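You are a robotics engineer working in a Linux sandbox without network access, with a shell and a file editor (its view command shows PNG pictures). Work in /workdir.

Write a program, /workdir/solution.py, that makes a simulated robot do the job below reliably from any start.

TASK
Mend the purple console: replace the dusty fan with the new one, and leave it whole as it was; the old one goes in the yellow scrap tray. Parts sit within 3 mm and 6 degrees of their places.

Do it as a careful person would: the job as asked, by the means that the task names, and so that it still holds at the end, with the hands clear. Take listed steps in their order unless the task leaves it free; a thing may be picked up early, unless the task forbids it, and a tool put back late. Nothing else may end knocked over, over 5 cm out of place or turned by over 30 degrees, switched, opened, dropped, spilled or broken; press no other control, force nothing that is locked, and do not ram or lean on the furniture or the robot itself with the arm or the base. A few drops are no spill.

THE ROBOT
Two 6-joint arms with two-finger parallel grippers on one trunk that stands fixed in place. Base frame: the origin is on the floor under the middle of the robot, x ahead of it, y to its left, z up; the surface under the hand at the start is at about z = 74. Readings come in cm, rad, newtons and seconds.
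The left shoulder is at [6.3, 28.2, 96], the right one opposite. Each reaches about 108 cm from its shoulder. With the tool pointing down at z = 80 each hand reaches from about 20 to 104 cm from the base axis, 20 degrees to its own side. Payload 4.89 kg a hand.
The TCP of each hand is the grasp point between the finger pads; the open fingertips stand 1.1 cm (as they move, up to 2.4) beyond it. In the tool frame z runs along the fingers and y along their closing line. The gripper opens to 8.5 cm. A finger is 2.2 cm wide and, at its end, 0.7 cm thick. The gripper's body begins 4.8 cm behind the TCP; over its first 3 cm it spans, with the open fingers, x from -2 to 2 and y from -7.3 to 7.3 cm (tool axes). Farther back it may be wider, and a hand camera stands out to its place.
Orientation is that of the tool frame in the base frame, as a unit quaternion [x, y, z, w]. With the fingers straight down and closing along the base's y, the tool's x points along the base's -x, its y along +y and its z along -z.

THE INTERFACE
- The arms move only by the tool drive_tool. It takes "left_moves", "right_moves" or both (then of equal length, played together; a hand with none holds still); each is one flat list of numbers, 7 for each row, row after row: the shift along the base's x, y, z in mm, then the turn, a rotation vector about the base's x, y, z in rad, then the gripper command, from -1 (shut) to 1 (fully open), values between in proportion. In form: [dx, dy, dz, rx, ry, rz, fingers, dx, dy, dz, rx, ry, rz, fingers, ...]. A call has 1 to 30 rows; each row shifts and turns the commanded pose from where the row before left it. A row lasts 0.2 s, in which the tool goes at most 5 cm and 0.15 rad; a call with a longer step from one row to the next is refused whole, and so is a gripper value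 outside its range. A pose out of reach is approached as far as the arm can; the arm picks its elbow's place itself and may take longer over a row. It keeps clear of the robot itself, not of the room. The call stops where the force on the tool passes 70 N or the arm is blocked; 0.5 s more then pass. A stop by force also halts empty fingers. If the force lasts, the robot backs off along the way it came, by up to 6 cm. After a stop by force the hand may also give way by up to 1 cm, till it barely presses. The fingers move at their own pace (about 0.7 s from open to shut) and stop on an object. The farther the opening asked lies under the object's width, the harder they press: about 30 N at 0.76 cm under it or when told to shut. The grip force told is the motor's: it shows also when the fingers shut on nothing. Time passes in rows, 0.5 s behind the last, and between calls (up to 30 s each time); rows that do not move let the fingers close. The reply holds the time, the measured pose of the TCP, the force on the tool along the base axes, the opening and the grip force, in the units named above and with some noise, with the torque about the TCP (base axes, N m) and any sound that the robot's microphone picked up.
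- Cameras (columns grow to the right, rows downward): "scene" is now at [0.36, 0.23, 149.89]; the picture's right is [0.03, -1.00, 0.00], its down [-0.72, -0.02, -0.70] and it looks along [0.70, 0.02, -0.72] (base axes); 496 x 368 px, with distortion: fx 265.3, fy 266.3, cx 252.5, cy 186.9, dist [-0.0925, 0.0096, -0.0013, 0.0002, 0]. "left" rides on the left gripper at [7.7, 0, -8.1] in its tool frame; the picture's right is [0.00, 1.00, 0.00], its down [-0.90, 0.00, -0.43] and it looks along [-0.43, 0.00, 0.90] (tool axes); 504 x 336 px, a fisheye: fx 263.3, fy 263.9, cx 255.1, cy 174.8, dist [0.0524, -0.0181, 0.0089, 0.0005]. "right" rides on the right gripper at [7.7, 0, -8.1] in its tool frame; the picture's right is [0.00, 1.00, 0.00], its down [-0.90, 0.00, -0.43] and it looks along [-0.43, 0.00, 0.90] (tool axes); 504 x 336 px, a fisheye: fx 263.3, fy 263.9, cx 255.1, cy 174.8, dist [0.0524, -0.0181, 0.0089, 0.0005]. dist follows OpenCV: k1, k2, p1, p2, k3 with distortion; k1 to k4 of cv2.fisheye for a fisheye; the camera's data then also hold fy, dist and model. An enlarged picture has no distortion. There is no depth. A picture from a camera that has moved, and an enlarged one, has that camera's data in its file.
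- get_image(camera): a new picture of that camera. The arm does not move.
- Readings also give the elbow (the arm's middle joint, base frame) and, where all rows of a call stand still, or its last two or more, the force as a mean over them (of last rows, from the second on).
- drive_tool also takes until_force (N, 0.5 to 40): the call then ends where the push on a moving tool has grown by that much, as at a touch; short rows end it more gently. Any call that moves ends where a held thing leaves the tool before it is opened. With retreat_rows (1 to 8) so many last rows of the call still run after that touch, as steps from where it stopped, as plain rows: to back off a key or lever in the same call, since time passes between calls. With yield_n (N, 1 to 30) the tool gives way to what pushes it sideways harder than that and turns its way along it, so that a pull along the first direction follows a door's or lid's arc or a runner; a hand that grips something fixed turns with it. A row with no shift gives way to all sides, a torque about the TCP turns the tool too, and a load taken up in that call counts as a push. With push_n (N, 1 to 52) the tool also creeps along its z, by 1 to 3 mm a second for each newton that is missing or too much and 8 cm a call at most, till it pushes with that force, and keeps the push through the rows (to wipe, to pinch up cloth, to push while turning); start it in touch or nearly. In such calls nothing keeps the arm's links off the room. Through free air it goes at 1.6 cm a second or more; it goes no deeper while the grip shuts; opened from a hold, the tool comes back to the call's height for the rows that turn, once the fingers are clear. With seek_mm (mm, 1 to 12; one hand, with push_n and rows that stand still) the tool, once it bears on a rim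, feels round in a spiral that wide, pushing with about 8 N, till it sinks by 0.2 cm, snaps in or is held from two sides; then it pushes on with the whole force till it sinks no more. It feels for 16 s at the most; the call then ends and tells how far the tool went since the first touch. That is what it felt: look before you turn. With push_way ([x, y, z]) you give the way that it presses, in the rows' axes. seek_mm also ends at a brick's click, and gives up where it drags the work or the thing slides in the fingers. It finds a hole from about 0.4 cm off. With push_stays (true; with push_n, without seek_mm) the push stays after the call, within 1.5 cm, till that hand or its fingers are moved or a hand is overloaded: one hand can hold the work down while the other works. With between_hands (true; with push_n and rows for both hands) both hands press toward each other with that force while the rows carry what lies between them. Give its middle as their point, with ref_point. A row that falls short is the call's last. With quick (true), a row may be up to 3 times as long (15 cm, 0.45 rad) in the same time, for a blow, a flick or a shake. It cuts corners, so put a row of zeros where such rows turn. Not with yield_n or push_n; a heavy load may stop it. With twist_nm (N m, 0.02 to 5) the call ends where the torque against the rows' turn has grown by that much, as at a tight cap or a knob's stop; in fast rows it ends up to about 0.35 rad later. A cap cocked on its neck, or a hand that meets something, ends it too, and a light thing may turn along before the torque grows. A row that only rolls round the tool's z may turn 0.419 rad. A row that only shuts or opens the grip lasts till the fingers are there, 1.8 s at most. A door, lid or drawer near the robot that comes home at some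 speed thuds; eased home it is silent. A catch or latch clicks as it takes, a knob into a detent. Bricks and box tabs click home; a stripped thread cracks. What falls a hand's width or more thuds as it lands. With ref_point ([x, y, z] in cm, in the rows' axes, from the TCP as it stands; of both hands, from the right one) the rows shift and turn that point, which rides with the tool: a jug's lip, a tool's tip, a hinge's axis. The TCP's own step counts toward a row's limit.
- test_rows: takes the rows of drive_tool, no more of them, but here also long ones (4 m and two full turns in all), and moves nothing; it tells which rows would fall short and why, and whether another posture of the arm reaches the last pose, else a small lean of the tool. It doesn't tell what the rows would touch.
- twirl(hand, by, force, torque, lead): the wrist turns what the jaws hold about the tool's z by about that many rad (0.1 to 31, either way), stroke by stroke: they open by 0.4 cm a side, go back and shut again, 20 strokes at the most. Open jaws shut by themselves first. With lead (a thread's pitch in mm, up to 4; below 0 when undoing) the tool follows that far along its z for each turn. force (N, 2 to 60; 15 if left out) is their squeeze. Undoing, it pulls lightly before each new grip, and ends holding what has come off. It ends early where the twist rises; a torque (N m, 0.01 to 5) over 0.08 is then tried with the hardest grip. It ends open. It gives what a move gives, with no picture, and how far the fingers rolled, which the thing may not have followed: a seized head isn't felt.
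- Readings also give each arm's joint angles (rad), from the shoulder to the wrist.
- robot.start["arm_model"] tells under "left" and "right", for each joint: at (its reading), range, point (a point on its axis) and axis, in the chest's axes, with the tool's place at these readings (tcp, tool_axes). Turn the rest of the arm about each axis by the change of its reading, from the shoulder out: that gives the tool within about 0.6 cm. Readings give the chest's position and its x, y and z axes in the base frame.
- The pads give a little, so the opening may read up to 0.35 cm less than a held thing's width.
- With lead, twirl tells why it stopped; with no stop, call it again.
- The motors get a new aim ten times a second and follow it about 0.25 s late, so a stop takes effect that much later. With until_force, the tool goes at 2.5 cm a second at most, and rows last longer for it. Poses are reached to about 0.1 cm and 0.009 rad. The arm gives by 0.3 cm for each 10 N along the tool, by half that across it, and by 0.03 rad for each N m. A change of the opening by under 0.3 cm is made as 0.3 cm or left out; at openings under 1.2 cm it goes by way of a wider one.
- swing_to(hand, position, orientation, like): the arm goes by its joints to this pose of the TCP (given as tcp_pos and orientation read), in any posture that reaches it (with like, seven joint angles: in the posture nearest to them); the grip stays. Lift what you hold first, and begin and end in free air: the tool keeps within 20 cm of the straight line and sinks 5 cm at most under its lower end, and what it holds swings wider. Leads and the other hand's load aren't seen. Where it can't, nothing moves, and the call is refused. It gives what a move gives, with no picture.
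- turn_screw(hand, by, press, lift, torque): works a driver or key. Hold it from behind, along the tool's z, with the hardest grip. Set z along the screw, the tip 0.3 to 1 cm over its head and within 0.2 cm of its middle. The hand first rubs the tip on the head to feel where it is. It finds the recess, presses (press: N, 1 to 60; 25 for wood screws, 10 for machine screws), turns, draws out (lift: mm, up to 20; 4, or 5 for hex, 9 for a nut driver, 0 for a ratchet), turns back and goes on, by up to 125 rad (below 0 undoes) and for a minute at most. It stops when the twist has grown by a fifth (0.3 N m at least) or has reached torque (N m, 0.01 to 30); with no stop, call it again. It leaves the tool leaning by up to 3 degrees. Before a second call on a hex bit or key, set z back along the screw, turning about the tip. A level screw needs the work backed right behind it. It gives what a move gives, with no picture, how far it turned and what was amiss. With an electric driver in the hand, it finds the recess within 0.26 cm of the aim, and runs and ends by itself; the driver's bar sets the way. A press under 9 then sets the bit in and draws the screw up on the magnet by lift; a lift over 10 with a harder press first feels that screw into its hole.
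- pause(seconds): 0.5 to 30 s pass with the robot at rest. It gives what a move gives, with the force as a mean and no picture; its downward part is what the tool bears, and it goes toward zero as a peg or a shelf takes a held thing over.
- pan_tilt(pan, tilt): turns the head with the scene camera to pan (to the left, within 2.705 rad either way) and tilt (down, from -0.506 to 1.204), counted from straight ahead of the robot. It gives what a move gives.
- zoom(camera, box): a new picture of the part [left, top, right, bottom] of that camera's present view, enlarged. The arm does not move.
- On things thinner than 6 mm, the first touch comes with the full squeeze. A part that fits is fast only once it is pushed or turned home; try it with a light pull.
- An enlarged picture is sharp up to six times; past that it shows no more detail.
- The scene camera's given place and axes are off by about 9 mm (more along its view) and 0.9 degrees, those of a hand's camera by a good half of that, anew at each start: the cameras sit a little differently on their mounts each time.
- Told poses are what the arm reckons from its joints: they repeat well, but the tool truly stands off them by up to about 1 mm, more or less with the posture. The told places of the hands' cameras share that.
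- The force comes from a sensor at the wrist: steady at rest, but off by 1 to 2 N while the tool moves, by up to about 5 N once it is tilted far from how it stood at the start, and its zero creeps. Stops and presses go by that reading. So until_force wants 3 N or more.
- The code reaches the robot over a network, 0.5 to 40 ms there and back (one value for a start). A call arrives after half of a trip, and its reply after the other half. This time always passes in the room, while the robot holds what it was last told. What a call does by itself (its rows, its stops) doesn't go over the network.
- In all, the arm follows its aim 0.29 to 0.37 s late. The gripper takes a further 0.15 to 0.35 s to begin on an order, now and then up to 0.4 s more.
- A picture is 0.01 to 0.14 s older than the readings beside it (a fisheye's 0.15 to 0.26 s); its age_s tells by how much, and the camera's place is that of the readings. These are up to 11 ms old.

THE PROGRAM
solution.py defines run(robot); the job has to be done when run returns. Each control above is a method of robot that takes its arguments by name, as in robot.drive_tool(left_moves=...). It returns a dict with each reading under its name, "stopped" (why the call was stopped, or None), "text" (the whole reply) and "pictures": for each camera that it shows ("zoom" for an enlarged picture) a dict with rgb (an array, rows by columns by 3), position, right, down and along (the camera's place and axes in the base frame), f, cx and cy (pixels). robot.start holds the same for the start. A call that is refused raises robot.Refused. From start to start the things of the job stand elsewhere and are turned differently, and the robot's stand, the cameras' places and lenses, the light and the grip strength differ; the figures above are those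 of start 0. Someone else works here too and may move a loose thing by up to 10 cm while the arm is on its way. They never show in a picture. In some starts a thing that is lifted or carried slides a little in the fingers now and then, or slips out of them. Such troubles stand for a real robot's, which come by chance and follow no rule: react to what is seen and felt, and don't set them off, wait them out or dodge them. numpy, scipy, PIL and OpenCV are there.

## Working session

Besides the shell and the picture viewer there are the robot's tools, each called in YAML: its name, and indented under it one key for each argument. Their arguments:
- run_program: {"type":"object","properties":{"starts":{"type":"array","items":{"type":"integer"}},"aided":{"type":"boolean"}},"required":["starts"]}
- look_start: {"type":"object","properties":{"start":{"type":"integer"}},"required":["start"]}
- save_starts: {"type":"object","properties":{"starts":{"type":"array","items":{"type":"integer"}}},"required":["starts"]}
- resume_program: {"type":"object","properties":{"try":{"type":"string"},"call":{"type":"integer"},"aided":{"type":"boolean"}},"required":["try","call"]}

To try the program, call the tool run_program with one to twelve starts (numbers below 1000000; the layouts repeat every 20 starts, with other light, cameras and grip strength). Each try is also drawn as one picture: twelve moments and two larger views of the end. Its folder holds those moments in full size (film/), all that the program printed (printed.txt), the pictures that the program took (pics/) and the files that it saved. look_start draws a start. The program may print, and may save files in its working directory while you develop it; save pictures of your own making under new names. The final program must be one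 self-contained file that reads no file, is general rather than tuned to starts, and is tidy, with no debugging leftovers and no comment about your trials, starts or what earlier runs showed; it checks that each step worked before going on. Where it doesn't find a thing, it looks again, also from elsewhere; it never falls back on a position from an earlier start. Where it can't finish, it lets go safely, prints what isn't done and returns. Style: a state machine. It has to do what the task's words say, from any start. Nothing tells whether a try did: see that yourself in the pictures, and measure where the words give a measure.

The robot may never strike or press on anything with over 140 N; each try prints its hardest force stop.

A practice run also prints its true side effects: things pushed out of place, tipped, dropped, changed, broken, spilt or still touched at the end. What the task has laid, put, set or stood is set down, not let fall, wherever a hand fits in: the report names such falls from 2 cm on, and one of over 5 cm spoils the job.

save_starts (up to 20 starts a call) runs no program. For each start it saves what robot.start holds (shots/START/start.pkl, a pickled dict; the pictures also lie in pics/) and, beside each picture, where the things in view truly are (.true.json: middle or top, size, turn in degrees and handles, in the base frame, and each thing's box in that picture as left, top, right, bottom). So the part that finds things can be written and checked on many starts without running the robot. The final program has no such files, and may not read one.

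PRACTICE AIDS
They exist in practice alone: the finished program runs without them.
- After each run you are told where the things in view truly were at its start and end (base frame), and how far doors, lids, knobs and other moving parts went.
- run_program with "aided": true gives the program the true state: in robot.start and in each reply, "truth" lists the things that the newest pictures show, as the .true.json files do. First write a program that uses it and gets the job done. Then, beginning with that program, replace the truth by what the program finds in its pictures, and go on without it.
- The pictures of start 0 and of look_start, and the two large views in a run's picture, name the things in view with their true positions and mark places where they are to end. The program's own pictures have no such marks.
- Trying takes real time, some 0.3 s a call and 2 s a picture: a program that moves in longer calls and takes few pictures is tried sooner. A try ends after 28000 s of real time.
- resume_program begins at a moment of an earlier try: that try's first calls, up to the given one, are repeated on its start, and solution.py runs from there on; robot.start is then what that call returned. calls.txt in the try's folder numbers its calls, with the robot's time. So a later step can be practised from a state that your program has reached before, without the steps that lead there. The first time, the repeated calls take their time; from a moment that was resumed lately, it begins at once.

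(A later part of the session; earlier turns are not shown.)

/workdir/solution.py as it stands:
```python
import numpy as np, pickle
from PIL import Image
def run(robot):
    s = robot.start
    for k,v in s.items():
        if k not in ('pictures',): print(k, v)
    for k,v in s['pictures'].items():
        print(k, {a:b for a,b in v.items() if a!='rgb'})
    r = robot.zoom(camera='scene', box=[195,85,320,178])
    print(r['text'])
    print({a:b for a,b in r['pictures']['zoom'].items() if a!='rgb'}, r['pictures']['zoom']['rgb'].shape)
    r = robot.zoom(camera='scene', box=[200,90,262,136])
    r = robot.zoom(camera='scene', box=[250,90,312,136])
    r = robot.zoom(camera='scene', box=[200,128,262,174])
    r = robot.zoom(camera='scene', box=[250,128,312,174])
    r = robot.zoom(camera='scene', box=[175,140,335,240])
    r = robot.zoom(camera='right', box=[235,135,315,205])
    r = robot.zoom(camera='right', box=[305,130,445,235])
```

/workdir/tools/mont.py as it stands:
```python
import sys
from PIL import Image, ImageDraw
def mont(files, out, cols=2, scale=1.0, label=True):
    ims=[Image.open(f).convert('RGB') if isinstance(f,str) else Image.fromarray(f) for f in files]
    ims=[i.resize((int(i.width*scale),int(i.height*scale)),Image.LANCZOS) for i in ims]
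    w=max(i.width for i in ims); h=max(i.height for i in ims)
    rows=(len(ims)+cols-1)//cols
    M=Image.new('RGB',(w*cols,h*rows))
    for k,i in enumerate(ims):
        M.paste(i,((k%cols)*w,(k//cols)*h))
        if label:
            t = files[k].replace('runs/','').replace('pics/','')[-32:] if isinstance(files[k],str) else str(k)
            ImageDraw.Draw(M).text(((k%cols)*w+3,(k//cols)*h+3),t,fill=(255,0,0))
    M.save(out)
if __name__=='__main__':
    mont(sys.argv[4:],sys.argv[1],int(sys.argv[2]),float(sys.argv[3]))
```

View /workdir/view/a.png

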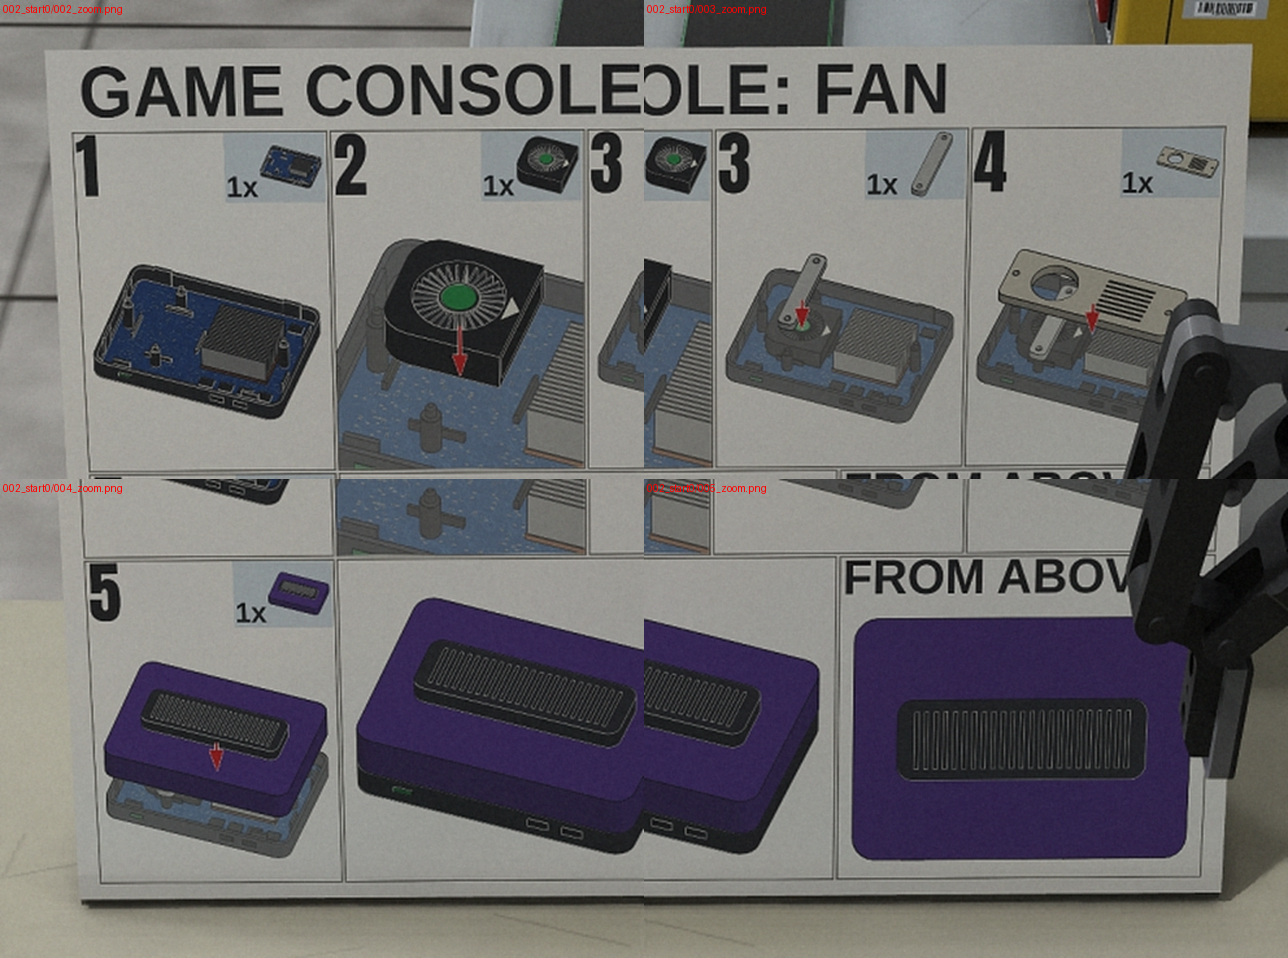

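View /workdir/view/b.png

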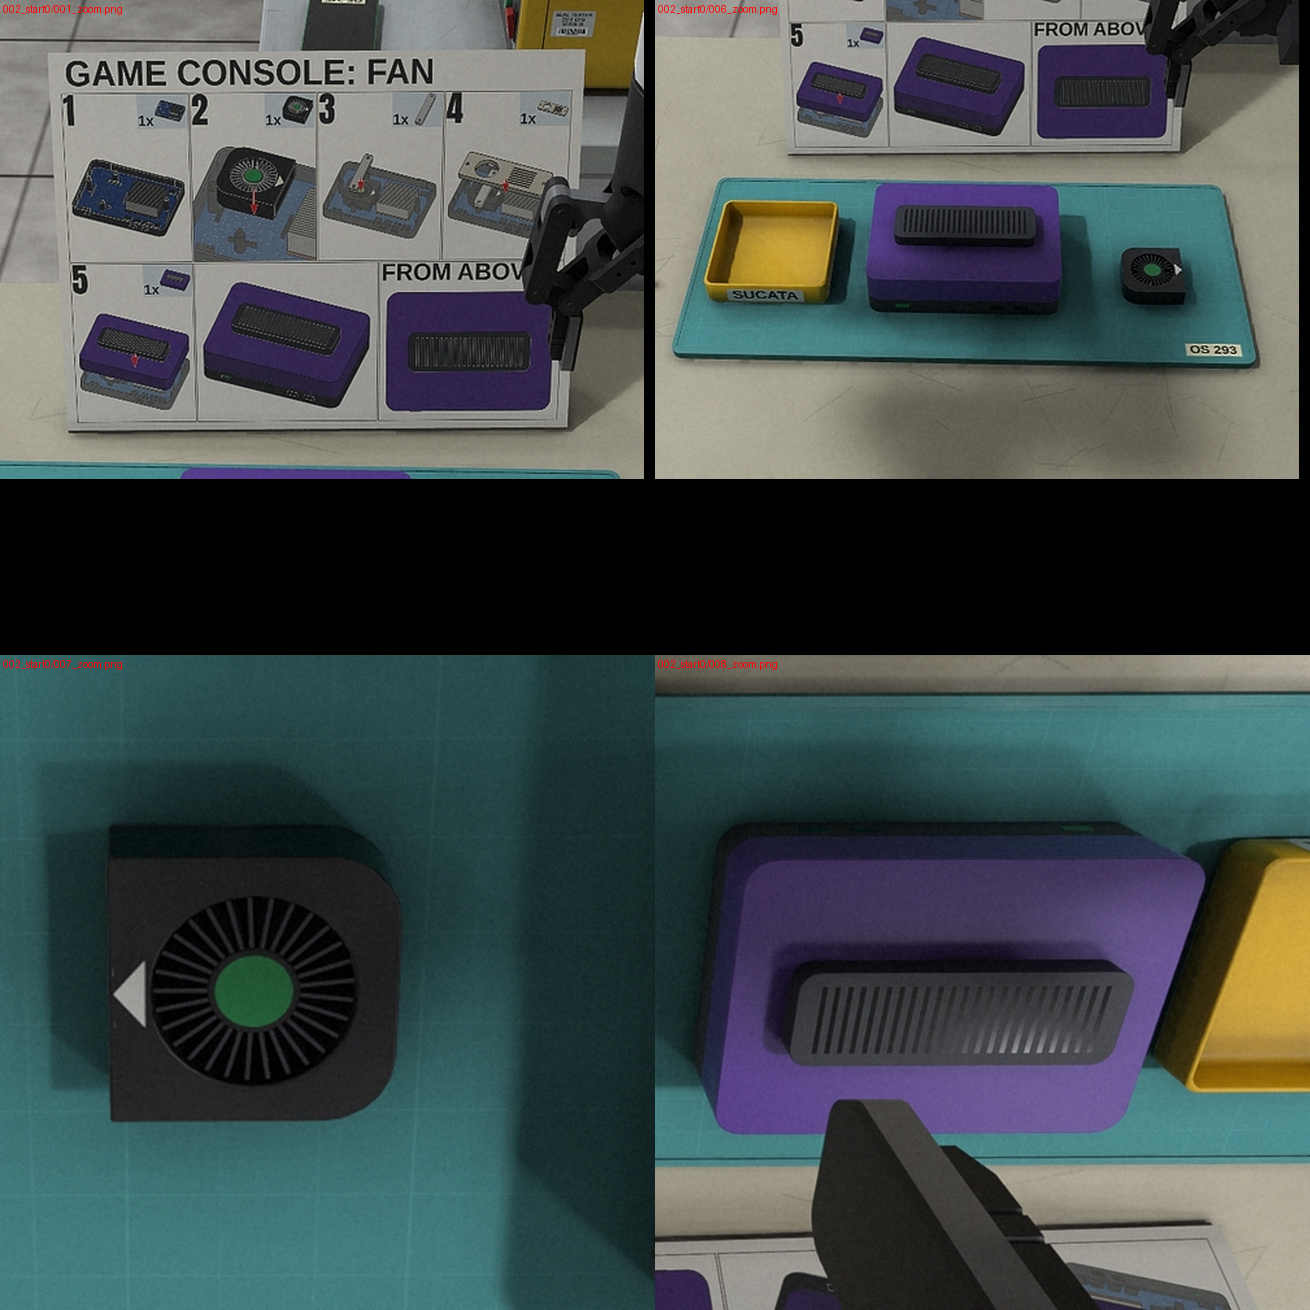

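```bash
cd /workdir; python3 - <<'EOF'
import json,pickle
from PIL import Image
import sys
sys.path.insert(0,'tools')
from mont import mont
import numpy as np
ims=[]
for s in range(20):
    st=pickle.load(open(f'shots/{s}/start.pkl','rb'))
    th={}
    for c in ('scene','left','right'):
        for t in json.load(open(f'shots/{s}/pics/000_{c}.true.json'))['things']:
            th[t['name']]=t
    print(s, st['left_tcp_pos'], st['right_tcp_pos'], st['head pan, tilt'], st['chest position'], st['pictures']['scene']['rgb'].shape, st['pictures']['left']['rgb'].shape,st['pictures']['left']['f'])
    for n,t in th.items():
        if n!='scrap': print('    ',n,t.get('centre'),t['size'],t['yaw'],t.get('foot_top_z'))
    ims.append(st['pictures']['scene']['rgb'])
mont(ims[:12],'view/a.png',4,1.0)
mont(ims[12:],'view/b.png',4,1.0)
EOF
```

```text
0 [60.4, 29.8, 107.54] [57.78, -16.47, 105.39] [0.026, 0.798] [-0.01, 0.01, 96.0] (368, 496, 3) (336, 504, 3) 263.3
     new fan [67.5, -14.5, 75.6] [5.6, 5.6, 1.8] -90.0 [74.7, 76.5]
     console cover [69.5, 3.0, 78.5] [17.6, 12.6, 3.9] -90.0 [76.5, 80.4]
     yellow scrap tray [69.5, 21.2, 76.0] [11.2, 11.2, 2.6] -90.0 [74.7, 77.3]
     console case [69.5, 3.0, 76.6] [17.6, 12.6, 3.9] -90.0 [74.7, 78.6]
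     work tray [69.5, 3.0, 74.3] [52.0, 23.0, 0.7] -90.0 [74.0, 74.7]
1 [64.19, 27.12, 108.1] [55.93, -36.58, 102.6] [-0.237, 0.908] [-0.01, -0.0, 96.0] (368, 496, 3) (336, 504, 3) 263.3
     new fan [61.7, -25.7, 75.6] [5.6, 5.6, 1.8] 87.0 [74.7, 76.5]
     console cover [69.5, -7.0, 78.5] [17.6, 12.6, 3.9] -90.0 [76.5, 80.4]
     yellow scrap tray [69.5, 11.2, 76.0] [11.2, 11.2, 2.6] -90.0 [74.7, 77.3]
     console case [69.5, -7.0, 76.6] [17.6, 12.6, 3.9] -90.0 [74.7, 78.6]
     work tray [69.5, -7.0, 74.3] [52.0, 23.0, 0.7] -90.0 [74.0, 74.7]
2 [57.54, 25.29, 108.8] [60.96, -20.37, 107.15] [0.115, 0.794] [0.01, -0.01, 95.99] (368, 496, 3) (336, 504, 3) 263.3
     new fan [72.0, -16.0, 75.6] [5.6, 5.6, 1.8] 93.0 [74.7, 76.5]
     console cover [74.5, 3.0, 78.5] [17.6, 12.6, 3.9] -90.0 [76.5, 80.4]
     yellow scrap tray [74.5, 21.2, 76.0] [11.2, 11.2, 2.6] -90.0 [74.7, 77.3]
     console case [74.5, 3.0, 76.6] [17.6, 12.6, 3.9] -90.0 [74.7, 78.6]
     work tray [74.5, 3.0, 74.3] [52.0, 23.0, 0.7] -90.0 [74.0, 74.7]
3 [70.64, 29.1, 98.78] [57.19, -28.63, 107.5] [-0.063, 0.819] [0.0, 0.01, 96.02] (368, 496, 3) (336, 504, 3) 263.3
     new fan [67.5, -19.5, 75.6] [5.6, 5.6, 1.8] -90.0 [74.7, 76.5]
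     console cover [69.5, -2.0, 78.5] [17.6, 12.6, 3.9] -90.0 [76.5, 80.4]
     yellow scrap tray [69.5, 16.2, 76.0] [11.2, 11.2, 2.6] -90.0 [74.7, 77.3]
     work tray [69.5, -2.0, 74.3] [52.0, 23.0, 0.7] -90.0 [74.0, 74.7]
     console case [69.5, -2.0, 76.6] [17.6, 12.6, 3.9] -90.0 [74.7, 78.6]
     console leaflet [94.8, -1.7, 87.3] [42.0, 19.3, 26.5] -93.0 [74.0, 100.5]
4 [60.45, 28.25, 108.76] [59.51, -34.02, 101.0] [-0.117, 0.778] [-0.0, -0.0, 96.01] (368, 496, 3) (336, 504, 3) 263.3
     new fan [68.6, -21.7, 75.6] [5.6, 5.6, 1.8] -136.0 [74.7, 76.5]
     console cover [74.5, -2.0, 78.5] [17.6, 12.6, 3.9] -90.0 [76.5, 80.4]
     yellow scrap tray [74.5, 16.2, 76.0] [11.2, 11.2, 2.6] -90.0 [74.7, 77.3]
     console case [74.5, -2.0, 76.6] [17.6, 12.6, 3.9] -90.0 [74.7, 78.6]
     work tray [74.5, -2.0, 74.3] [52.0, 23.0, 0.7] -90.0 [74.0, 74.7]
5 [54.59, 23.37, 101.08] [64.24, -18.25, 104.08] [0.075, 0.855] [0.01, 0.0, 96.01] (368, 496, 3) (336, 504, 3) 263.3
     new fan [59.0, -11.3, 75.6] [5.6, 5.6, 1.8] 121.0 [74.7, 76.5]
     console cover [64.5, 3.0, 78.5] [17.6, 12.6, 3.9] -90.0 [76.5, 80.4]
     yellow scrap tray [64.5, 21.2, 76.0] [11.2, 11.2, 2.6] -90.0 [74.7, 77.3]
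     console case [64.5, 3.0, 76.6] [17.6, 12.6, 3.9] -90.0 [74.7, 78.6]
     work tray [64.5, 3.0, 74.3] [52.0, 23.0, 0.7] -90.0 [74.0, 74.7]
     console leaflet [89.0, 8.3, 87.3] [42.0, 19.3, 26.5] -93.0 [74.0, 100.5]
6 [52.19, 20.45, 109.35] [66.81, -20.17, 105.55] [-0.056, 0.618] [0.01, 0.01, 96.0] (368, 496, 3) (336, 504, 3) 263.3
     new fan [62.8, -16.0, 75.6] [5.6, 5.6, 1.8] 91.0 [74.7, 76.5]
     console cover [69.5, 3.0, 78.5] [17.6, 12.6, 3.9] -90.0 [76.5, 80.4]
     console case [69.5, 3.0, 76.6] [17.6, 12.6, 3.9] -90.0 [74.7, 78.6]
     yellow scrap tray [69.5, 21.2, 76.0] [11.2, 11.2, 2.6] -90.0 [74.7, 77.3]
     work tray [69.5, 3.0, 74.3] [52.0, 23.0, 0.7] -90.0 [74.0, 74.7]
     console leaflet [93.8, 0.1, 87.3] [42.0, 19.3, 26.5] -89.0 [74.0, 100.5]
7 [51.2, 22.92, 105.09] [67.62, -27.68, 101.84] [0.002, 0.766] [-0.0, 0.01, 96.0] (368, 496, 3) (336, 504, 3) 263.3
     new fan [73.5, -19.0, 75.6] [5.6, 5.6, 1.8] 160.0 [74.7, 76.5]
     console cover [79.5, -2.0, 78.5] [17.6, 12.6, 3.9] -90.0 [76.5, 80.4]
     console case [79.5, -2.0, 76.6] [17.6, 12.6, 3.9] -90.0 [74.7, 78.6]
     work tray [79.5, -2.0, 74.3] [52.0, 23.0, 0.7] -90.0 [74.0, 74.7]
     yellow scrap tray [79.5, 16.2, 76.0] [11.2, 11.2, 2.6] -90.0 [74.7, 77.3]
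8 [62.25, 16.98, 99.12] [55.72, -30.66, 109.64] [-0.105, 0.836] [0.0, -0.0, 95.99] (368, 496, 3) (336, 504, 3) 263.3
     new fan [60.2, -31.8, 75.6] [5.6, 5.6, 1.8] -11.0 [74.7, 76.5]
     console cover [64.5, -12.0, 78.5] [17.6, 12.6, 3.9] -90.0 [76.5, 80.4]
     yellow scrap tray [64.5, 6.2, 76.0] [11.2, 11.2, 2.6] -90.0 [74.7, 77.3]
     work tray [64.5, -12.0, 74.3] [52.0, 23.0, 0.7] -90.0 [74.0, 74.7]
     console case [64.5, -12.0, 76.6] [17.6, 12.6, 3.9] -90.0 [74.7, 78.6]
9 [63.06, 20.81, 105.17] [54.8, -30.22, 107.4] [-0.024, 0.813] [0.0, -0.01, 95.99] (368, 496, 3) (336, 504, 3) 263.3
     new fan [65.3, -20.6, 75.6] [5.6, 5.6, 1.8] -99.0 [74.7, 76.5]
     console cover [69.5, -2.0, 78.5] [17.6, 12.6, 3.9] -90.0 [76.5, 80.4]
     yellow scrap tray [69.5, 16.2, 76.0] [11.2, 11.2, 2.6] -90.0 [74.7, 77.3]
     console case [69.5, -2.0, 76.6] [17.6, 12.6, 3.9] -90.0 [74.7, 78.6]
     work tray [69.5, -2.0, 74.3] [52.0, 23.0, 0.7] -90.0 [74.0, 74.7]
10 [59.95, 14.04, 102.66] [66.59, -37.05, 108.31] [-0.061, 0.763] [-0.01, -0.0, 95.99] (368, 496, 3) (336, 504, 3) 263.3
     new fan [72.7, -25.6, 75.6] [5.6, 5.6, 1.8] -17.0 [74.7, 76.5]
     console cover [79.5, -7.0, 78.5] [17.6, 12.6, 3.9] -90.0 [76.5, 80.4]
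     yellow scrap tray [79.5, 11.2, 76.0] [11.2, 11.2, 2.6] -90.0 [74.7, 77.3]
     console case [79.5, -7.0, 76.6] [17.6, 12.6, 3.9] -90.0 [74.7, 78.6]
     work tray [79.5, -7.0, 74.3] [52.0, 23.0, 0.7] -90.0 [74.0, 74.7]
11 [63.08, 15.28, 104.6] [55.03, -38.76, 107.71] [-0.169, 0.808] [-0.01, -0.0, 96.01] (368, 496, 3) (336, 504, 3) 263.3
     new fan [60.6, -31.4, 75.6] [5.6, 5.6, 1.8] 72.0 [74.7, 76.5]
     console cover [69.5, -12.0, 78.5] [17.6, 12.6, 3.9] -90.0 [76.5, 80.4]
     yellow scrap tray [69.5, 6.2, 76.0] [11.2, 11.2, 2.6] -90.0 [74.7, 77.3]
     console case [69.5, -12.0, 76.6] [17.6, 12.6, 3.9] -90.0 [74.7, 78.6]
     work tray [69.5, -12.0, 74.3] [52.0, 23.0, 0.7] -90.0 [74.0, 74.7]
     console leaflet [96.1, -6.6, 87.3] [42.0, 19.3, 26.5] -88.0 [74.0, 100.5]
12 [56.69, 21.14, 109.69] [68.52, -24.44, 99.93] [0.143, 0.836] [0.02, -0.02, 96.02] (368, 496, 3) (336, 504, 3) 263.3
     new fan [65.0, -13.8, 75.6] [5.6, 5.6, 1.8] -109.0 [74.7, 76.5]
     console cover [69.5, 3.0, 78.5] [17.6, 12.6, 3.9] -90.0 [76.5, 80.4]
     console case [69.5, 3.0, 76.6] [17.6, 12.6, 3.9] -90.0 [74.7, 78.6]
     yellow scrap tray [69.5, 21.2, 76.0] [11.2, 11.2, 2.6] -90.0 [74.7, 77.3]
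     work tray [69.5, 3.0, 74.3] [52.0, 23.0, 0.7] -90.0 [74.0, 74.7]
     console leaflet [95.7, 2.9, 87.3] [42.0, 19.3, 26.5] -87.0 [74.0, 100.5]
13 [63.94, 26.73, 99.82] [70.69, -34.36, 101.56] [-0.024, 0.838] [0.02, -0.0, 96.0] (368, 496, 3) (336, 504, 3) 263.3
     new fan [61.4, -22.5, 75.6] [5.6, 5.6, 1.8] -168.0 [74.7, 76.5]
     console cover [69.5, -7.0, 78.5] [17.6, 12.6, 3.9] -90.0 [76.5, 80.4]
     yellow scrap tray [69.5, 11.2, 76.0] [11.2, 11.2, 2.6] -90.0 [74.7, 77.3]
     console case [69.5, -7.0, 76.6] [17.6, 12.6, 3.9] -90.0 [74.7, 78.6]
     work tray [69.5, -7.0, 74.3] [52.0, 23.0, 0.7] -90.0 [74.0, 74.7]
     console leaflet [96.8, -10.7, 87.3] [42.0, 19.3, 26.5] -90.0 [74.0, 100.5]
14 [53.93, 26.11, 107.51] [66.55, -25.2, 107.97] [-0.065, 0.824] [-0.02, -0.0, 96.0] (368, 496, 3) (336, 504, 3) 263.3
     new fan [63.6, -18.7, 75.6] [5.6, 5.6, 1.8] -101.0 [74.7, 76.5]
     console cover [69.5, -2.0, 78.5] [17.6, 12.6, 3.9] -90.0 [76.5, 80.4]
     yellow scrap tray [69.5, 16.2, 76.0] [11.2, 11.2, 2.6] -90.0 [74.7, 77.3]
     console case [69.5, -2.0, 76.6] [17.6, 12.6, 3.9] -90.0 [74.7, 78.6]
     work tray [69.5, -2.0, 74.3] [52.0, 23.0, 0.7] -90.0 [74.0, 74.7]
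15 [65.23, 10.73, 98.89] [52.27, -34.79, 100.41] [-0.152, 0.782] [-0.01, 0.02, 96.01] (368, 496, 3) (336, 504, 3) 263.3
     new fan [71.0, -28.7, 75.6] [5.6, 5.6, 1.8] 178.0 [74.7, 76.5]
     console cover [74.5, -12.0, 78.5] [17.6, 12.6, 3.9] -90.0 [76.5, 80.4]
     yellow scrap tray [74.5, 6.2, 76.0] [11.2, 11.2, 2.6] -90.0 [74.7, 77.3]
     console case [74.5, -12.0, 76.6] [17.6, 12.6, 3.9] -90.0 [74.7, 78.6]
     work tray [74.5, -12.0, 74.3] [52.0, 23.0, 0.7] -90.0 [74.0, 74.7]
     console leaflet [100.3, -5.0, 87.3] [42.0, 19.3, 26.5] -84.0 [74.0, 100.5]
16 [58.79, 22.66, 107.63] [65.81, -36.31, 101.99] [-0.026, 0.808] [0.0, -0.0, 96.0] (368, 496, 3) (336, 504, 3) 263.3
     new fan [65.1, -20.3, 75.6] [5.6, 5.6, 1.8] 26.0 [74.7, 76.5]
     console cover [69.5, -2.0, 78.5] [17.6, 12.6, 3.9] -90.0 [76.5, 80.4]
     yellow scrap tray [69.5, 16.2, 76.0] [11.2, 11.2, 2.6] -90.0 [74.7, 77.3]
     console case [69.5, -2.0, 76.6] [17.6, 12.6, 3.9] -90.0 [74.7, 78.6]
     work tray [69.5, -2.0, 74.3] [52.0, 23.0, 0.7] -90.0 [74.0, 74.7]
17 [65.26, 27.71, 109.12] [65.99, -28.84, 104.38] [-0.01, 0.822] [-0.0, 0.01, 96.02] (368, 496, 3) (336, 504, 3) 263.3
     new fan [61.7, -14.2, 75.6] [5.6, 5.6, 1.8] 126.0 [74.7, 76.5]
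     console cover [69.5, 3.0, 78.5] [17.6, 12.6, 3.9] -90.0 [76.5, 80.4]
     yellow scrap tray [69.5, 21.2, 76.0] [11.2, 11.2, 2.6] -90.0 [74.7, 77.3]
     console case [69.5, 3.0, 76.6] [17.6, 12.6, 3.9] -90.0 [74.7, 78.6]
     work tray [69.5, 3.0, 74.3] [52.0, 23.0, 0.7] -90.0 [74.0, 74.7]
     console leaflet [94.6, 10.3, 87.3] [42.0, 19.3, 26.5] -91.0 [74.0, 100.5]
18 [51.78, 21.35, 109.41] [69.95, -26.82, 98.81] [0.052, 0.824] [-0.0, 0.01, 95.99] (368, 496, 3) (336, 504, 3) 263.3
     new fan [63.9, -19.2, 75.6] [5.6, 5.6, 1.8] -110.0 [74.7, 76.5]
     console cover [69.5, -2.0, 78.5] [17.6, 12.6, 3.9] -90.0 [76.5, 80.4]
     console case [69.5, -2.0, 76.6] [17.6, 12.6, 3.9] -90.0 [74.7, 78.6]
     work tray [69.5, -2.0, 74.3] [52.0, 23.0, 0.7] -90.0 [74.0, 74.7]
     console leaflet [96.2, -8.3, 87.3] [42.0, 19.3, 26.5] -93.0 [74.0, 100.5]
     yellow scrap tray [69.5, 16.2, 76.0] [11.2, 11.2, 2.6] -90.0 [74.7, 77.3]
19 [67.14, 21.49, 100.73] [52.72, -29.03, 102.78] [-0.059, 0.85] [-0.0, 0.0, 96.01] (368, 496, 3) (336, 504, 3) 263.3
     new fan [59.4, -26.4, 75.6] [5.6, 5.6, 1.8] 175.0 [74.7, 76.5]
     console cover [64.5, -7.0, 78.5] [17.6, 12.6, 3.9] -90.0 [76.5, 80.4]
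     yellow scrap tray [64.5, 11.2, 76.0] [11.2, 11.2, 2.6] -90.0 [74.7, 77.3]
     console case [64.5, -7.0, 76.6] [17.6, 12.6, 3.9] -90.0 [74.7, 78.6]
     work tray [64.5, -7.0, 74.3] [52.0, 23.0, 0.7] -90.0 [74.0, 74.7]
     console leaflet [89.6, -11.9, 87.3] [42.0, 19.3, 26.5] -89.0 [74.0, 100.5]
```

View /workdir/view/a.png

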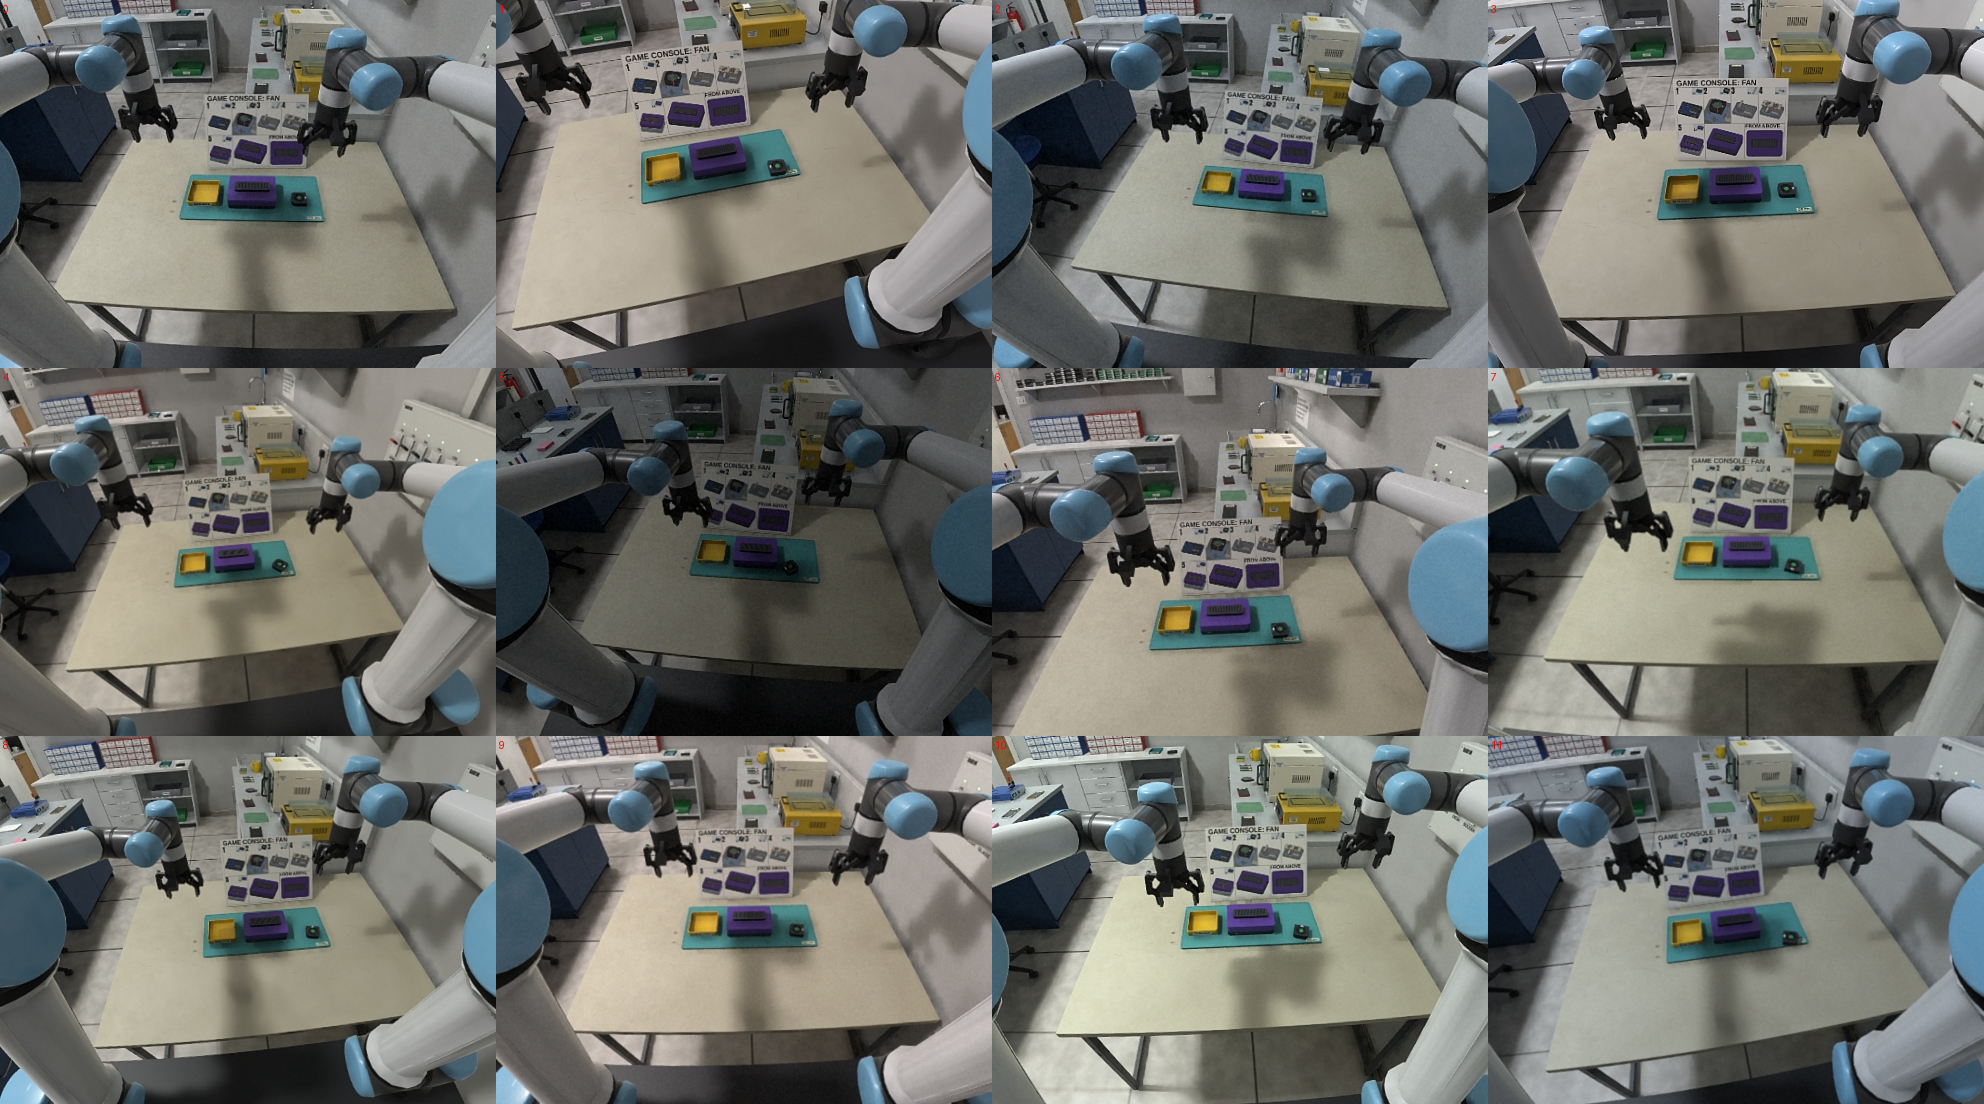

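View /workdir/view/b.png

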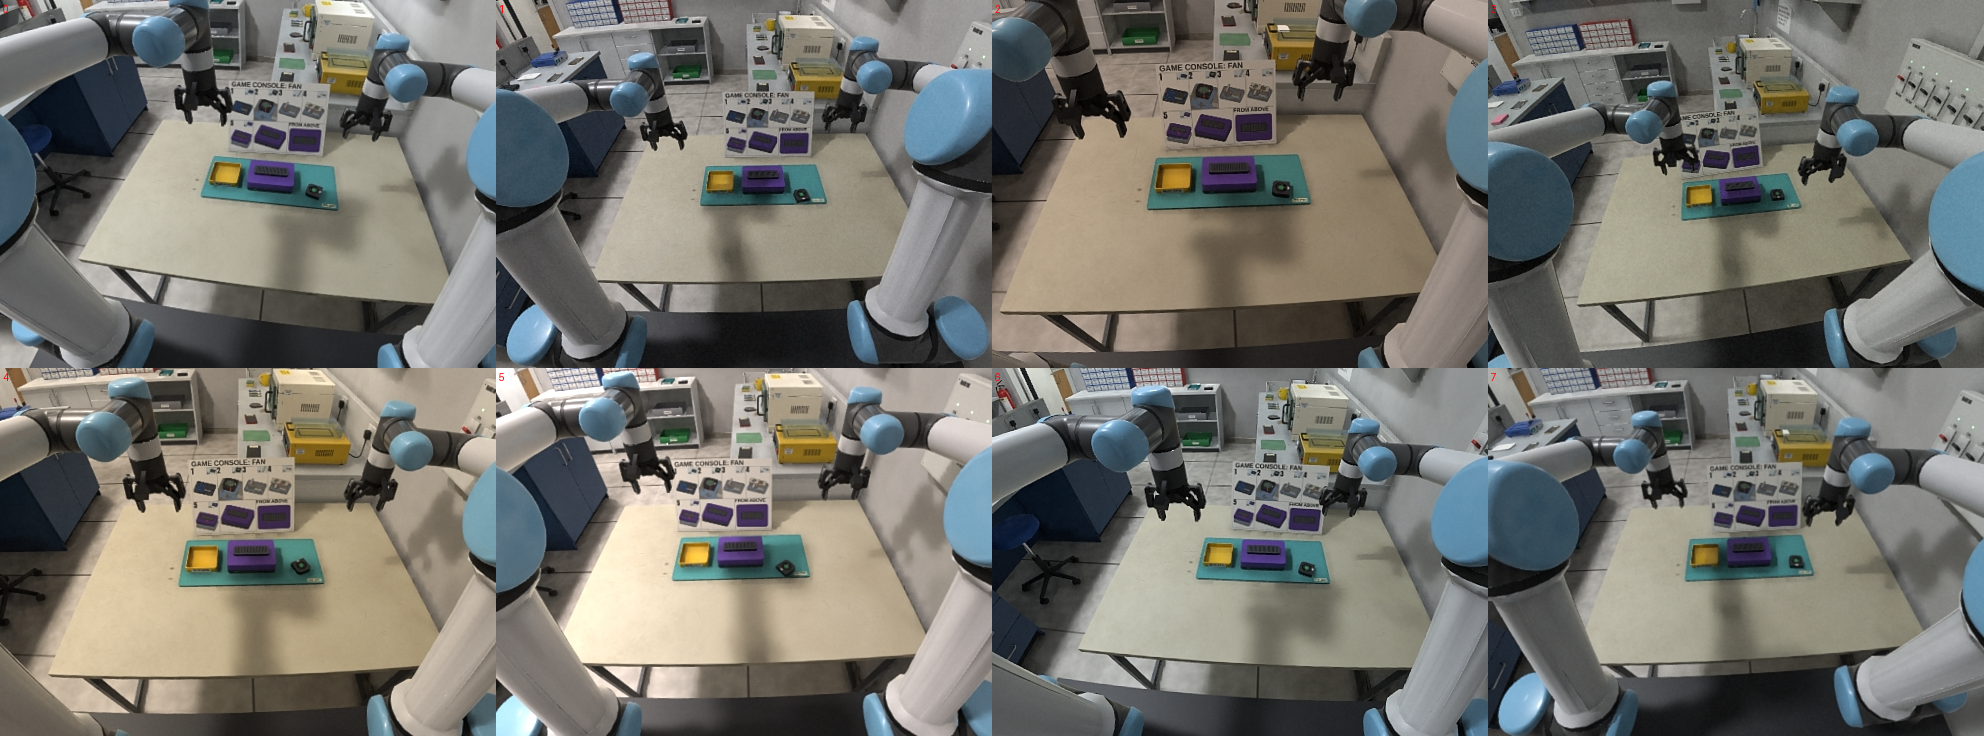

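```bash
cd /workdir; cat > tools/base.py <<'EOF'
import numpy as np, pickle, json
from scipy.spatial.transform import Rotation as Rot
DOWN = Rot.from_quat([0,1,0,0])
def down(yaw): return Rot.from_euler('z', yaw, degrees=True)*DOWN
class Arm:
    def __init__(s, robot, side, grip=1.0):
        s.robot=robot; s.side=side; s.grip=grip; s.r=robot.start
    def pos(s): return np.array(s.r[s.side+'_tcp_pos'],float)
    def rot(s): return Rot.from_quat(s.r[s.side+'_orientation'])
    def rep(s,tag=''):
        r=s.r; k=s.side
        print(tag, 't',r['time_s'], r[k+'_tcp_pos'], np.round((s.rot()*DOWN.inv()).as_euler('xyz',degrees=True),2), 'F',r[k+'_ft_force'],'T',r[k+'_wrist_torque'],'gap',r[k+'_finger_gap'],r[k+'_gripper_force'],'stop',r['stopped'], [ (a,b) for a,b in r.items() if 'sound' in a or 'heard' in a], list(r['pictures']))
    def drive(s, rows, **kw):
        s.r=s.robot.drive_tool(**{s.side+'_moves':[float(v) for row in rows for v in row]}, **kw); return s.r
    def go(s, p=None, R=None, step=3.0, rstep=0.14, **kw):
        p = s.pos() if p is None else np.array(p,float)
        R = s.rot() if R is None else R
        d=(p-s.pos()); rv=(R*s.rot().inv()).as_rotvec()
        n=int(max(1,np.ceil(np.linalg.norm(d)/step),np.ceil(np.linalg.norm(rv)/rstep)))
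        rows=[[*(d*10/n),*(rv/n),s.grip]]*n
        for i in range(0,n,30):
            s.drive(rows[i:i+30],**kw)
            if s.r['stopped']: break
        return s.r
    def fingers(s, gap):
        s.grip=float(np.clip(gap/8.5*2-1,-1,1))
        return s.drive([[0]*6+[s.grip]])
    def look(s, tag, box=None, cam=None):
        cam=cam or s.side
        r = s.robot.get_image(camera=cam) if box is None else s.robot.zoom(camera=cam, box=box)
        p=r['pictures'][cam if box is None else 'zoom']
        pickle.dump(dict(pic=p,pos=s.pos(),quat=s.rot().as_quat(),truth=r.get('truth'),keys={k:v for k,v in r.items() if k not in('pictures','truth')}),open(f'{tag}.pkl','wb'))
        return r
def truth(r):
    return {t['name']:t for t in r.get('truth',[])}
EOF
cat tools/base.py > solution.py; cat >> solution.py <<'EOF'
def run(robot):
    A=Arm(robot,'right')
    A.go([69.5,3,92],down(0)); A.rep('a'); print(A.r['text'])
    r=A.look('c0'); print(r['text'], list(r.keys()))
    A.go([69.5,3,92],down(0)); A.rep('a')
    A.go([69.5,3,92],down(90)); A.rep('b')
    A.look('c1')
    A.go([69.5,3,92],down(90)); A.rep('b')
    A.go([69.5,3,86],down(90)); A.rep('b')
    A.look('c2')
    A.look('c2z',[126,20,378,188])
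    A.look('c2z2',[0,0,504,336])
    A.fingers(0); A.rep('shut')
    A.look('c3')
    A.go([69.5,3,81],down(90),until_force=4); A.rep('touch'); print(A.r['text'])
    A.go([69.5,3,86],down(90)); A.rep('b')
    A.fingers(4); A.rep('4')
    A.look('c4')
    A.go([69.5,3,81],down(90),step=0.2,until_force=4); A.rep('touch')
    A.go([69.5,3,86],down(90)); A.rep('b')
    A.fingers(6); A.rep('6')
    A.go([69.5,3,80],down(90),step=0.2,until_force=4); A.rep('touch')
    A.go([69.5,3,86],down(90)); A.rep('b')
    A.fingers(8.5); A.rep('8.5')
    A.go([69.5,3,79],down(90),step=0.2,until_force=4); A.rep('touch')
    A.go([69.5,3,86],down(90)); A.rep('b')
EOF
```

```text
(no output)
```

run_program:
  starts: [0]
  aided: true

```text
start 0: the program ran to its end; ended at 40 s after 24 calls; force stops 0; side effects: none; picture: runs/003_start0/film.png
truly, at the start (base frame, cm): new fan middle [67.5, -14.5, 75.6], turned -90.0 degrees; console cover middle [69.5, 3.0, 78.5], turned -90.0 degrees; scrap top [69.5, 21.2, 75.1], turned -90.0 degrees; yellow scrap tray middle [69.5, 21.2, 76.0], turned -90.0 degrees; console case middle [69.5, 3.0, 76.6], turned -90.0 degrees; work tray middle [69.5, 3.0, 74.3], turned -90.0 degrees
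truly, at the end (base frame, cm): new fan middle [67.5, -14.5, 75.6], turned -90.0 degrees; console cover middle [69.5, 3.0, 78.5], turned -90.0 degrees; scrap top [69.5, 21.2, 75.1], turned -90.0 degrees; console case middle [69.5, 3.0, 76.6], turned -90.0 degrees; work tray middle [69.5, 3.0, 74.3], turned -90.0 degrees; yellow scrap tray middle [69.5, 21.2, 76.0], turned -90.0 degrees; console leaflet middle [95.4, 1.8, 87.3], turned -88.0 degrees
 1.737, 1.571, -0.023]
left_elbow: [11.51, 41.4, 138.1]
right_tcp_pos: [69.47, 2.98, 82.85]
right_orientation: [-0.706, 0.708, -0.001, 0.001]
right_ft_force: [0.1, -0.2, 1.2]
right_wrist_torque: [-0.01, 0.02, 0.01]
right_finger_gap: 0.0
right_gripper_force: 21.6
right_joint angles: [0.443, 0.834, 0.0, 1.199, 2.037, 1.571, -1.124]
right_elbow: [34.2, -27.9, 124.5]
right joints allow a turn about the tool's z of: [4.189, -1.92]
chest position: [-0.01, 0.01, 96.0]
chest axes: [[1.0, 0.0, 0.0], [0.0, 1.0, 0.0], [0.0, 0.0, 1.0]]
head pan, tilt: [0.026, 0.798]
stopped in row 2 (right hand): the force on the tool changed by as much as was asked; the commanded pose now lies on the row's line, as far along as the tool got
b t 14.3 [69.58, 2.98, 86.0] [-0.16 -0.   89.84] F [0.1, 0.0, -0.5] T [0.0, 0.02, -0.01] gap 0.0 21.5 stop None [] []
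4 t 15.8 [69.59, 3.0, 86.03] [ 8.000e-02 -8.000e-02  9.016e+01] F [-0.2, 0.0, 0.0] T [0.0, -0.03, 0.0] gap 4.0 0.0 stop None [] []
touch t 20.4 [69.57, 3.0, 82.66] [ 0.16 -0.   90.16] F [0.2, 0.1, 1.3] T [0.01, 0.03, 0.01] gap 4.0 0.1 stop stopped in row 20 (right hand): the force on the tool changed by as much as was asked; the commanded pose now lies on the row's line, as far along as the tool got [] []
b t 21.6 [69.47, 3.0, 86.0] [ 8.000e-02 -8.000e-02  8.968e+01] F [0.0, -0.1, 0.0] T [0.01, 0.01, -0.01] gap 4.0 0.0 stop None [] []
6 t 22.9 [69.46, 3.01, 86.02] [ 8.000e-02 -8.000e-02  8.968e+01] F [-0.1, -0.2, 0.1] T [0.04, 0.0, -0.02] gap 6.0 0.1 stop None [] []
touch t 29.2 [69.51, 3.05, 81.2] [ 0.   -0.16 89.84] F [0.3, -0.1, 1.0] T [0.01, 0.03, 0.03] gap 6.0 0.1 stop stopped in row 29 (right hand): the force on the tool changed by as much as was asked; the commanded pose now lies on the row's line, as far along as the tool got [] []
b t 30.3 [69.44, 2.93, 85.94] [ 8.000e-02 -8.000e-02  9.032e+01] F [0.2, -0.5, -0.3] T [0.06, 0.02, -0.02] gap 6.0 0.2 stop None [] []
8.5 t 31.8 [69.44, 2.93, 85.96] [ 8.000e-02 -8.000e-02  9.016e+01] F [0.0, -0.2, -0.3] T [0.02, -0.01, -0.02] gap 8.47 0.0 stop None [] []
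touch t 38.5 [69.45, 2.95, 80.4] [ 8.000e-02 -8.000e-02  9.032e+01] F [0.1, -0.3, 1.6] T [-0.02, 0.02, 0.02] gap 8.53 0.7 stop stopped in row 30 (right hand): the force on the tool changed by as much as was asked; the commanded pose now lies on the row's line, as far along as the tool got [] []
b t 39.6 [69.53, 2.98, 85.97] [-8.000e-02 -8.000e-02  8.968e+01] F [0.0, -0.1, -0.1] T [0.01, 0.0, -0.01] gap 8.47 0.1 stop None [] []
```

```bash
cd /workdir; head -c 2500 runs/003_start0/printed.txt; ls runs/003_start0 runs/003_start0/pics; python3 tools/mont.py view/a.png 3 1.2 runs/003_start0/pics/0[0-9][1-9]*.png runs/003_start0/pics/0[1-9]0*.png
```

```text
a t 2.5 [69.47, 3.0, 91.99] [-0.11  0.11 -0.  ] F [0.0, -0.2, 0.3] T [0.03, -0.01, 0.01] gap 8.53 0.0 stop None [] []
time_s: 2.5
left_tcp_pos: [60.4, 29.8, 107.54]
left_orientation: [0.0, 1.0, 0.0, 0.0]
left_ft_force: [0.0, 0.2, -0.2]
left_wrist_torque: [-0.04, 0.01, 0.0]
left_finger_gap: 8.53
left_gripper_force: 0.0
left_joint angles: [-0.023, 0.129, 0.0, 1.607, 1.737, 1.571, -0.021]
left_elbow: [11.51, 41.4, 138.1]
right_tcp_pos: [69.47, 3.0, 91.99]
right_orientation: [0.0, 1.0, -0.001, -0.001]
right_ft_force: [0.0, -0.2, 0.3]
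right_wrist_torque: [0.03, -0.01, 0.01]
right_finger_gap: 8.53
right_gripper_force: 0.0
right_joint angles: [0.443, 0.752, 0.0, 1.1, 1.848, 1.573, 0.443]
right_elbow: [31.9, -28.91, 126.99]
right joints allow a turn about the tool's z of: [2.618, -3.491]
chest position: [-0.01, 0.01, 96.0]
chest axes: [[1.0, 0.0001, 0.0], [-0.0001, 1.0, 0.0], [0.0, 0.0, 1.0]]
head pan, tilt: [0.026, 0.798]
taken ['stopped', 'text', 'taken', 'truth', 'pictures']
a t 3.5 [69.47, 2.99, 91.99] [0. 0. 0.] F [0.1, -0.1, -0.2] T [0.01, 0.01, 0.01] gap 8.53 0.1 stop None [] []
b t 6.6 [69.46, 3.01, 92.0] [ 0.16  0.   89.84] F [0.1, 0.1, 0.3] T [-0.02, 0.01, 0.01] gap 8.53 0.0 stop None [] []
b t 7.5 [69.56, 2.99, 92.01] [ 0.16 -0.   90.32] F [-0.1, -0.1, 0.0] T [0.0, -0.01, 0.01] gap 8.53 0.1 stop None [] []
b t 8.8 [69.49, 2.92, 85.99] [ 0.16  0.   89.84] F [-0.2, 0.2, 0.1] T [-0.04, -0.03, 0.02] gap 8.53 0.0 stop None [] []
shut t 10.9 [69.46, 2.95, 86.01] [-0.16 -0.   89.84] F [0.4, 0.2, -0.1] T [-0.02, 0.07, 0.01] gap 0.0 21.1 stop None [] []
touch t 13.2 [69.47, 2.98, 82.85] [-0.16 -0.   89.84] F [0.1, -0.2, 1.2] T [-0.01, 0.02, 0.01] gap 0.0 21.6 stop stopped in row 2 (right hand): the force on the tool changed by as much as was asked; the commanded pose now lies on the row's line, as far along as the tool got [] []
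time_s: 13.2
left_tcp_pos: [60.4, 29.8, 107.54]
left_orientation: [0.0, 1.0, 0.0, 0.0]
left_ft_force: [0.3, -0.1, 0.0]
left_wrist_torque: [-0.01, 0.04, 0.01]
left_finger_gap: 8.53
left_gripper_force: 0.0
left_joint angles: [-0.023, 0.129, 0.0, 1.607, 1.737, 1.571, -0.023]
left_elbow: [11.51, 41.4, 138.1]
right_tcp_pos: [69.47, 2.98, 82.85]
right_orientation: [-0.706, 0.708, -0.001, 0.001]
right_ft_force: [0.1, -0.2, 1.2]
right_wrist_torque: [-0.01, 0.02, 0.01]
right_finger_gap: 0.0
right_gripper_force: 21.6
right_joint angles: [0.443, 0.834, 0.0, 1.199, 2.037, 1.571, -1.124]
right_elbow: [34.2, -27.9, 124.5]
right joints allow a turn aboruns/003_start0:
c0.pkl
c1.pkl
c2.pkl
c2z.pkl
c2z2.pkl
c3.pkl
c4.pkl
calls.txt
film
film.png
pics
printed.txt
solution.py

runs/003_start0/pics:
000_left.json
000_left.png
000_right.json
000_right.png
000_scene.json
000_scene.png
002_right.json
002_right.png
006_right.json
006_right.png
009_right.json
009_right.png
010_zoom.json
010_zoom.png
011_zoom.json
011_zoom.png
013_right.json
013_right.png
018_right.json
018_right.png
```

```bash
cd /workdir; python3 tools/mont.py view/a.png 3 1.2 runs/003_start0/pics/{002,006,009,010,011,013}*.png; cat runs/003_start0/pics/{009,010,011}*.json
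```

```text
{"position": [69.47, -4.68, 94.21], "right": [-1.0, 0.0003, 0.0022], "down": [0.0012, 0.9025, 0.4307], "along": [-0.0018, 0.4307, -0.9025], "f": 263.3, "cx": 255.1, "cy": 174.8, "fy": 263.9, "dist": [0.0524, -0.0181, 0.0089, 0.0005], "model": "fisheye", "age_s": 0.241}{"position": [69.47, -4.68, 94.21], "right": [-1.0, 0.0003, 0.0021], "down": [0.0011, 0.9024, 0.4307], "along": [-0.0017, 0.4307, -0.9024], "f": 437.5, "cx": 259.0, "cy": 395.1, "age_s": 0.225}{"position": [69.47, -4.69, 94.22], "right": [-1.0, 0.0003, 0.0019], "down": [0.0011, 0.9024, 0.4308], "along": [-0.0015, 0.4308, -0.9024], "f": 154.3, "cx": 257.9, "cy": 261.4, "age_s": 0.218}
```

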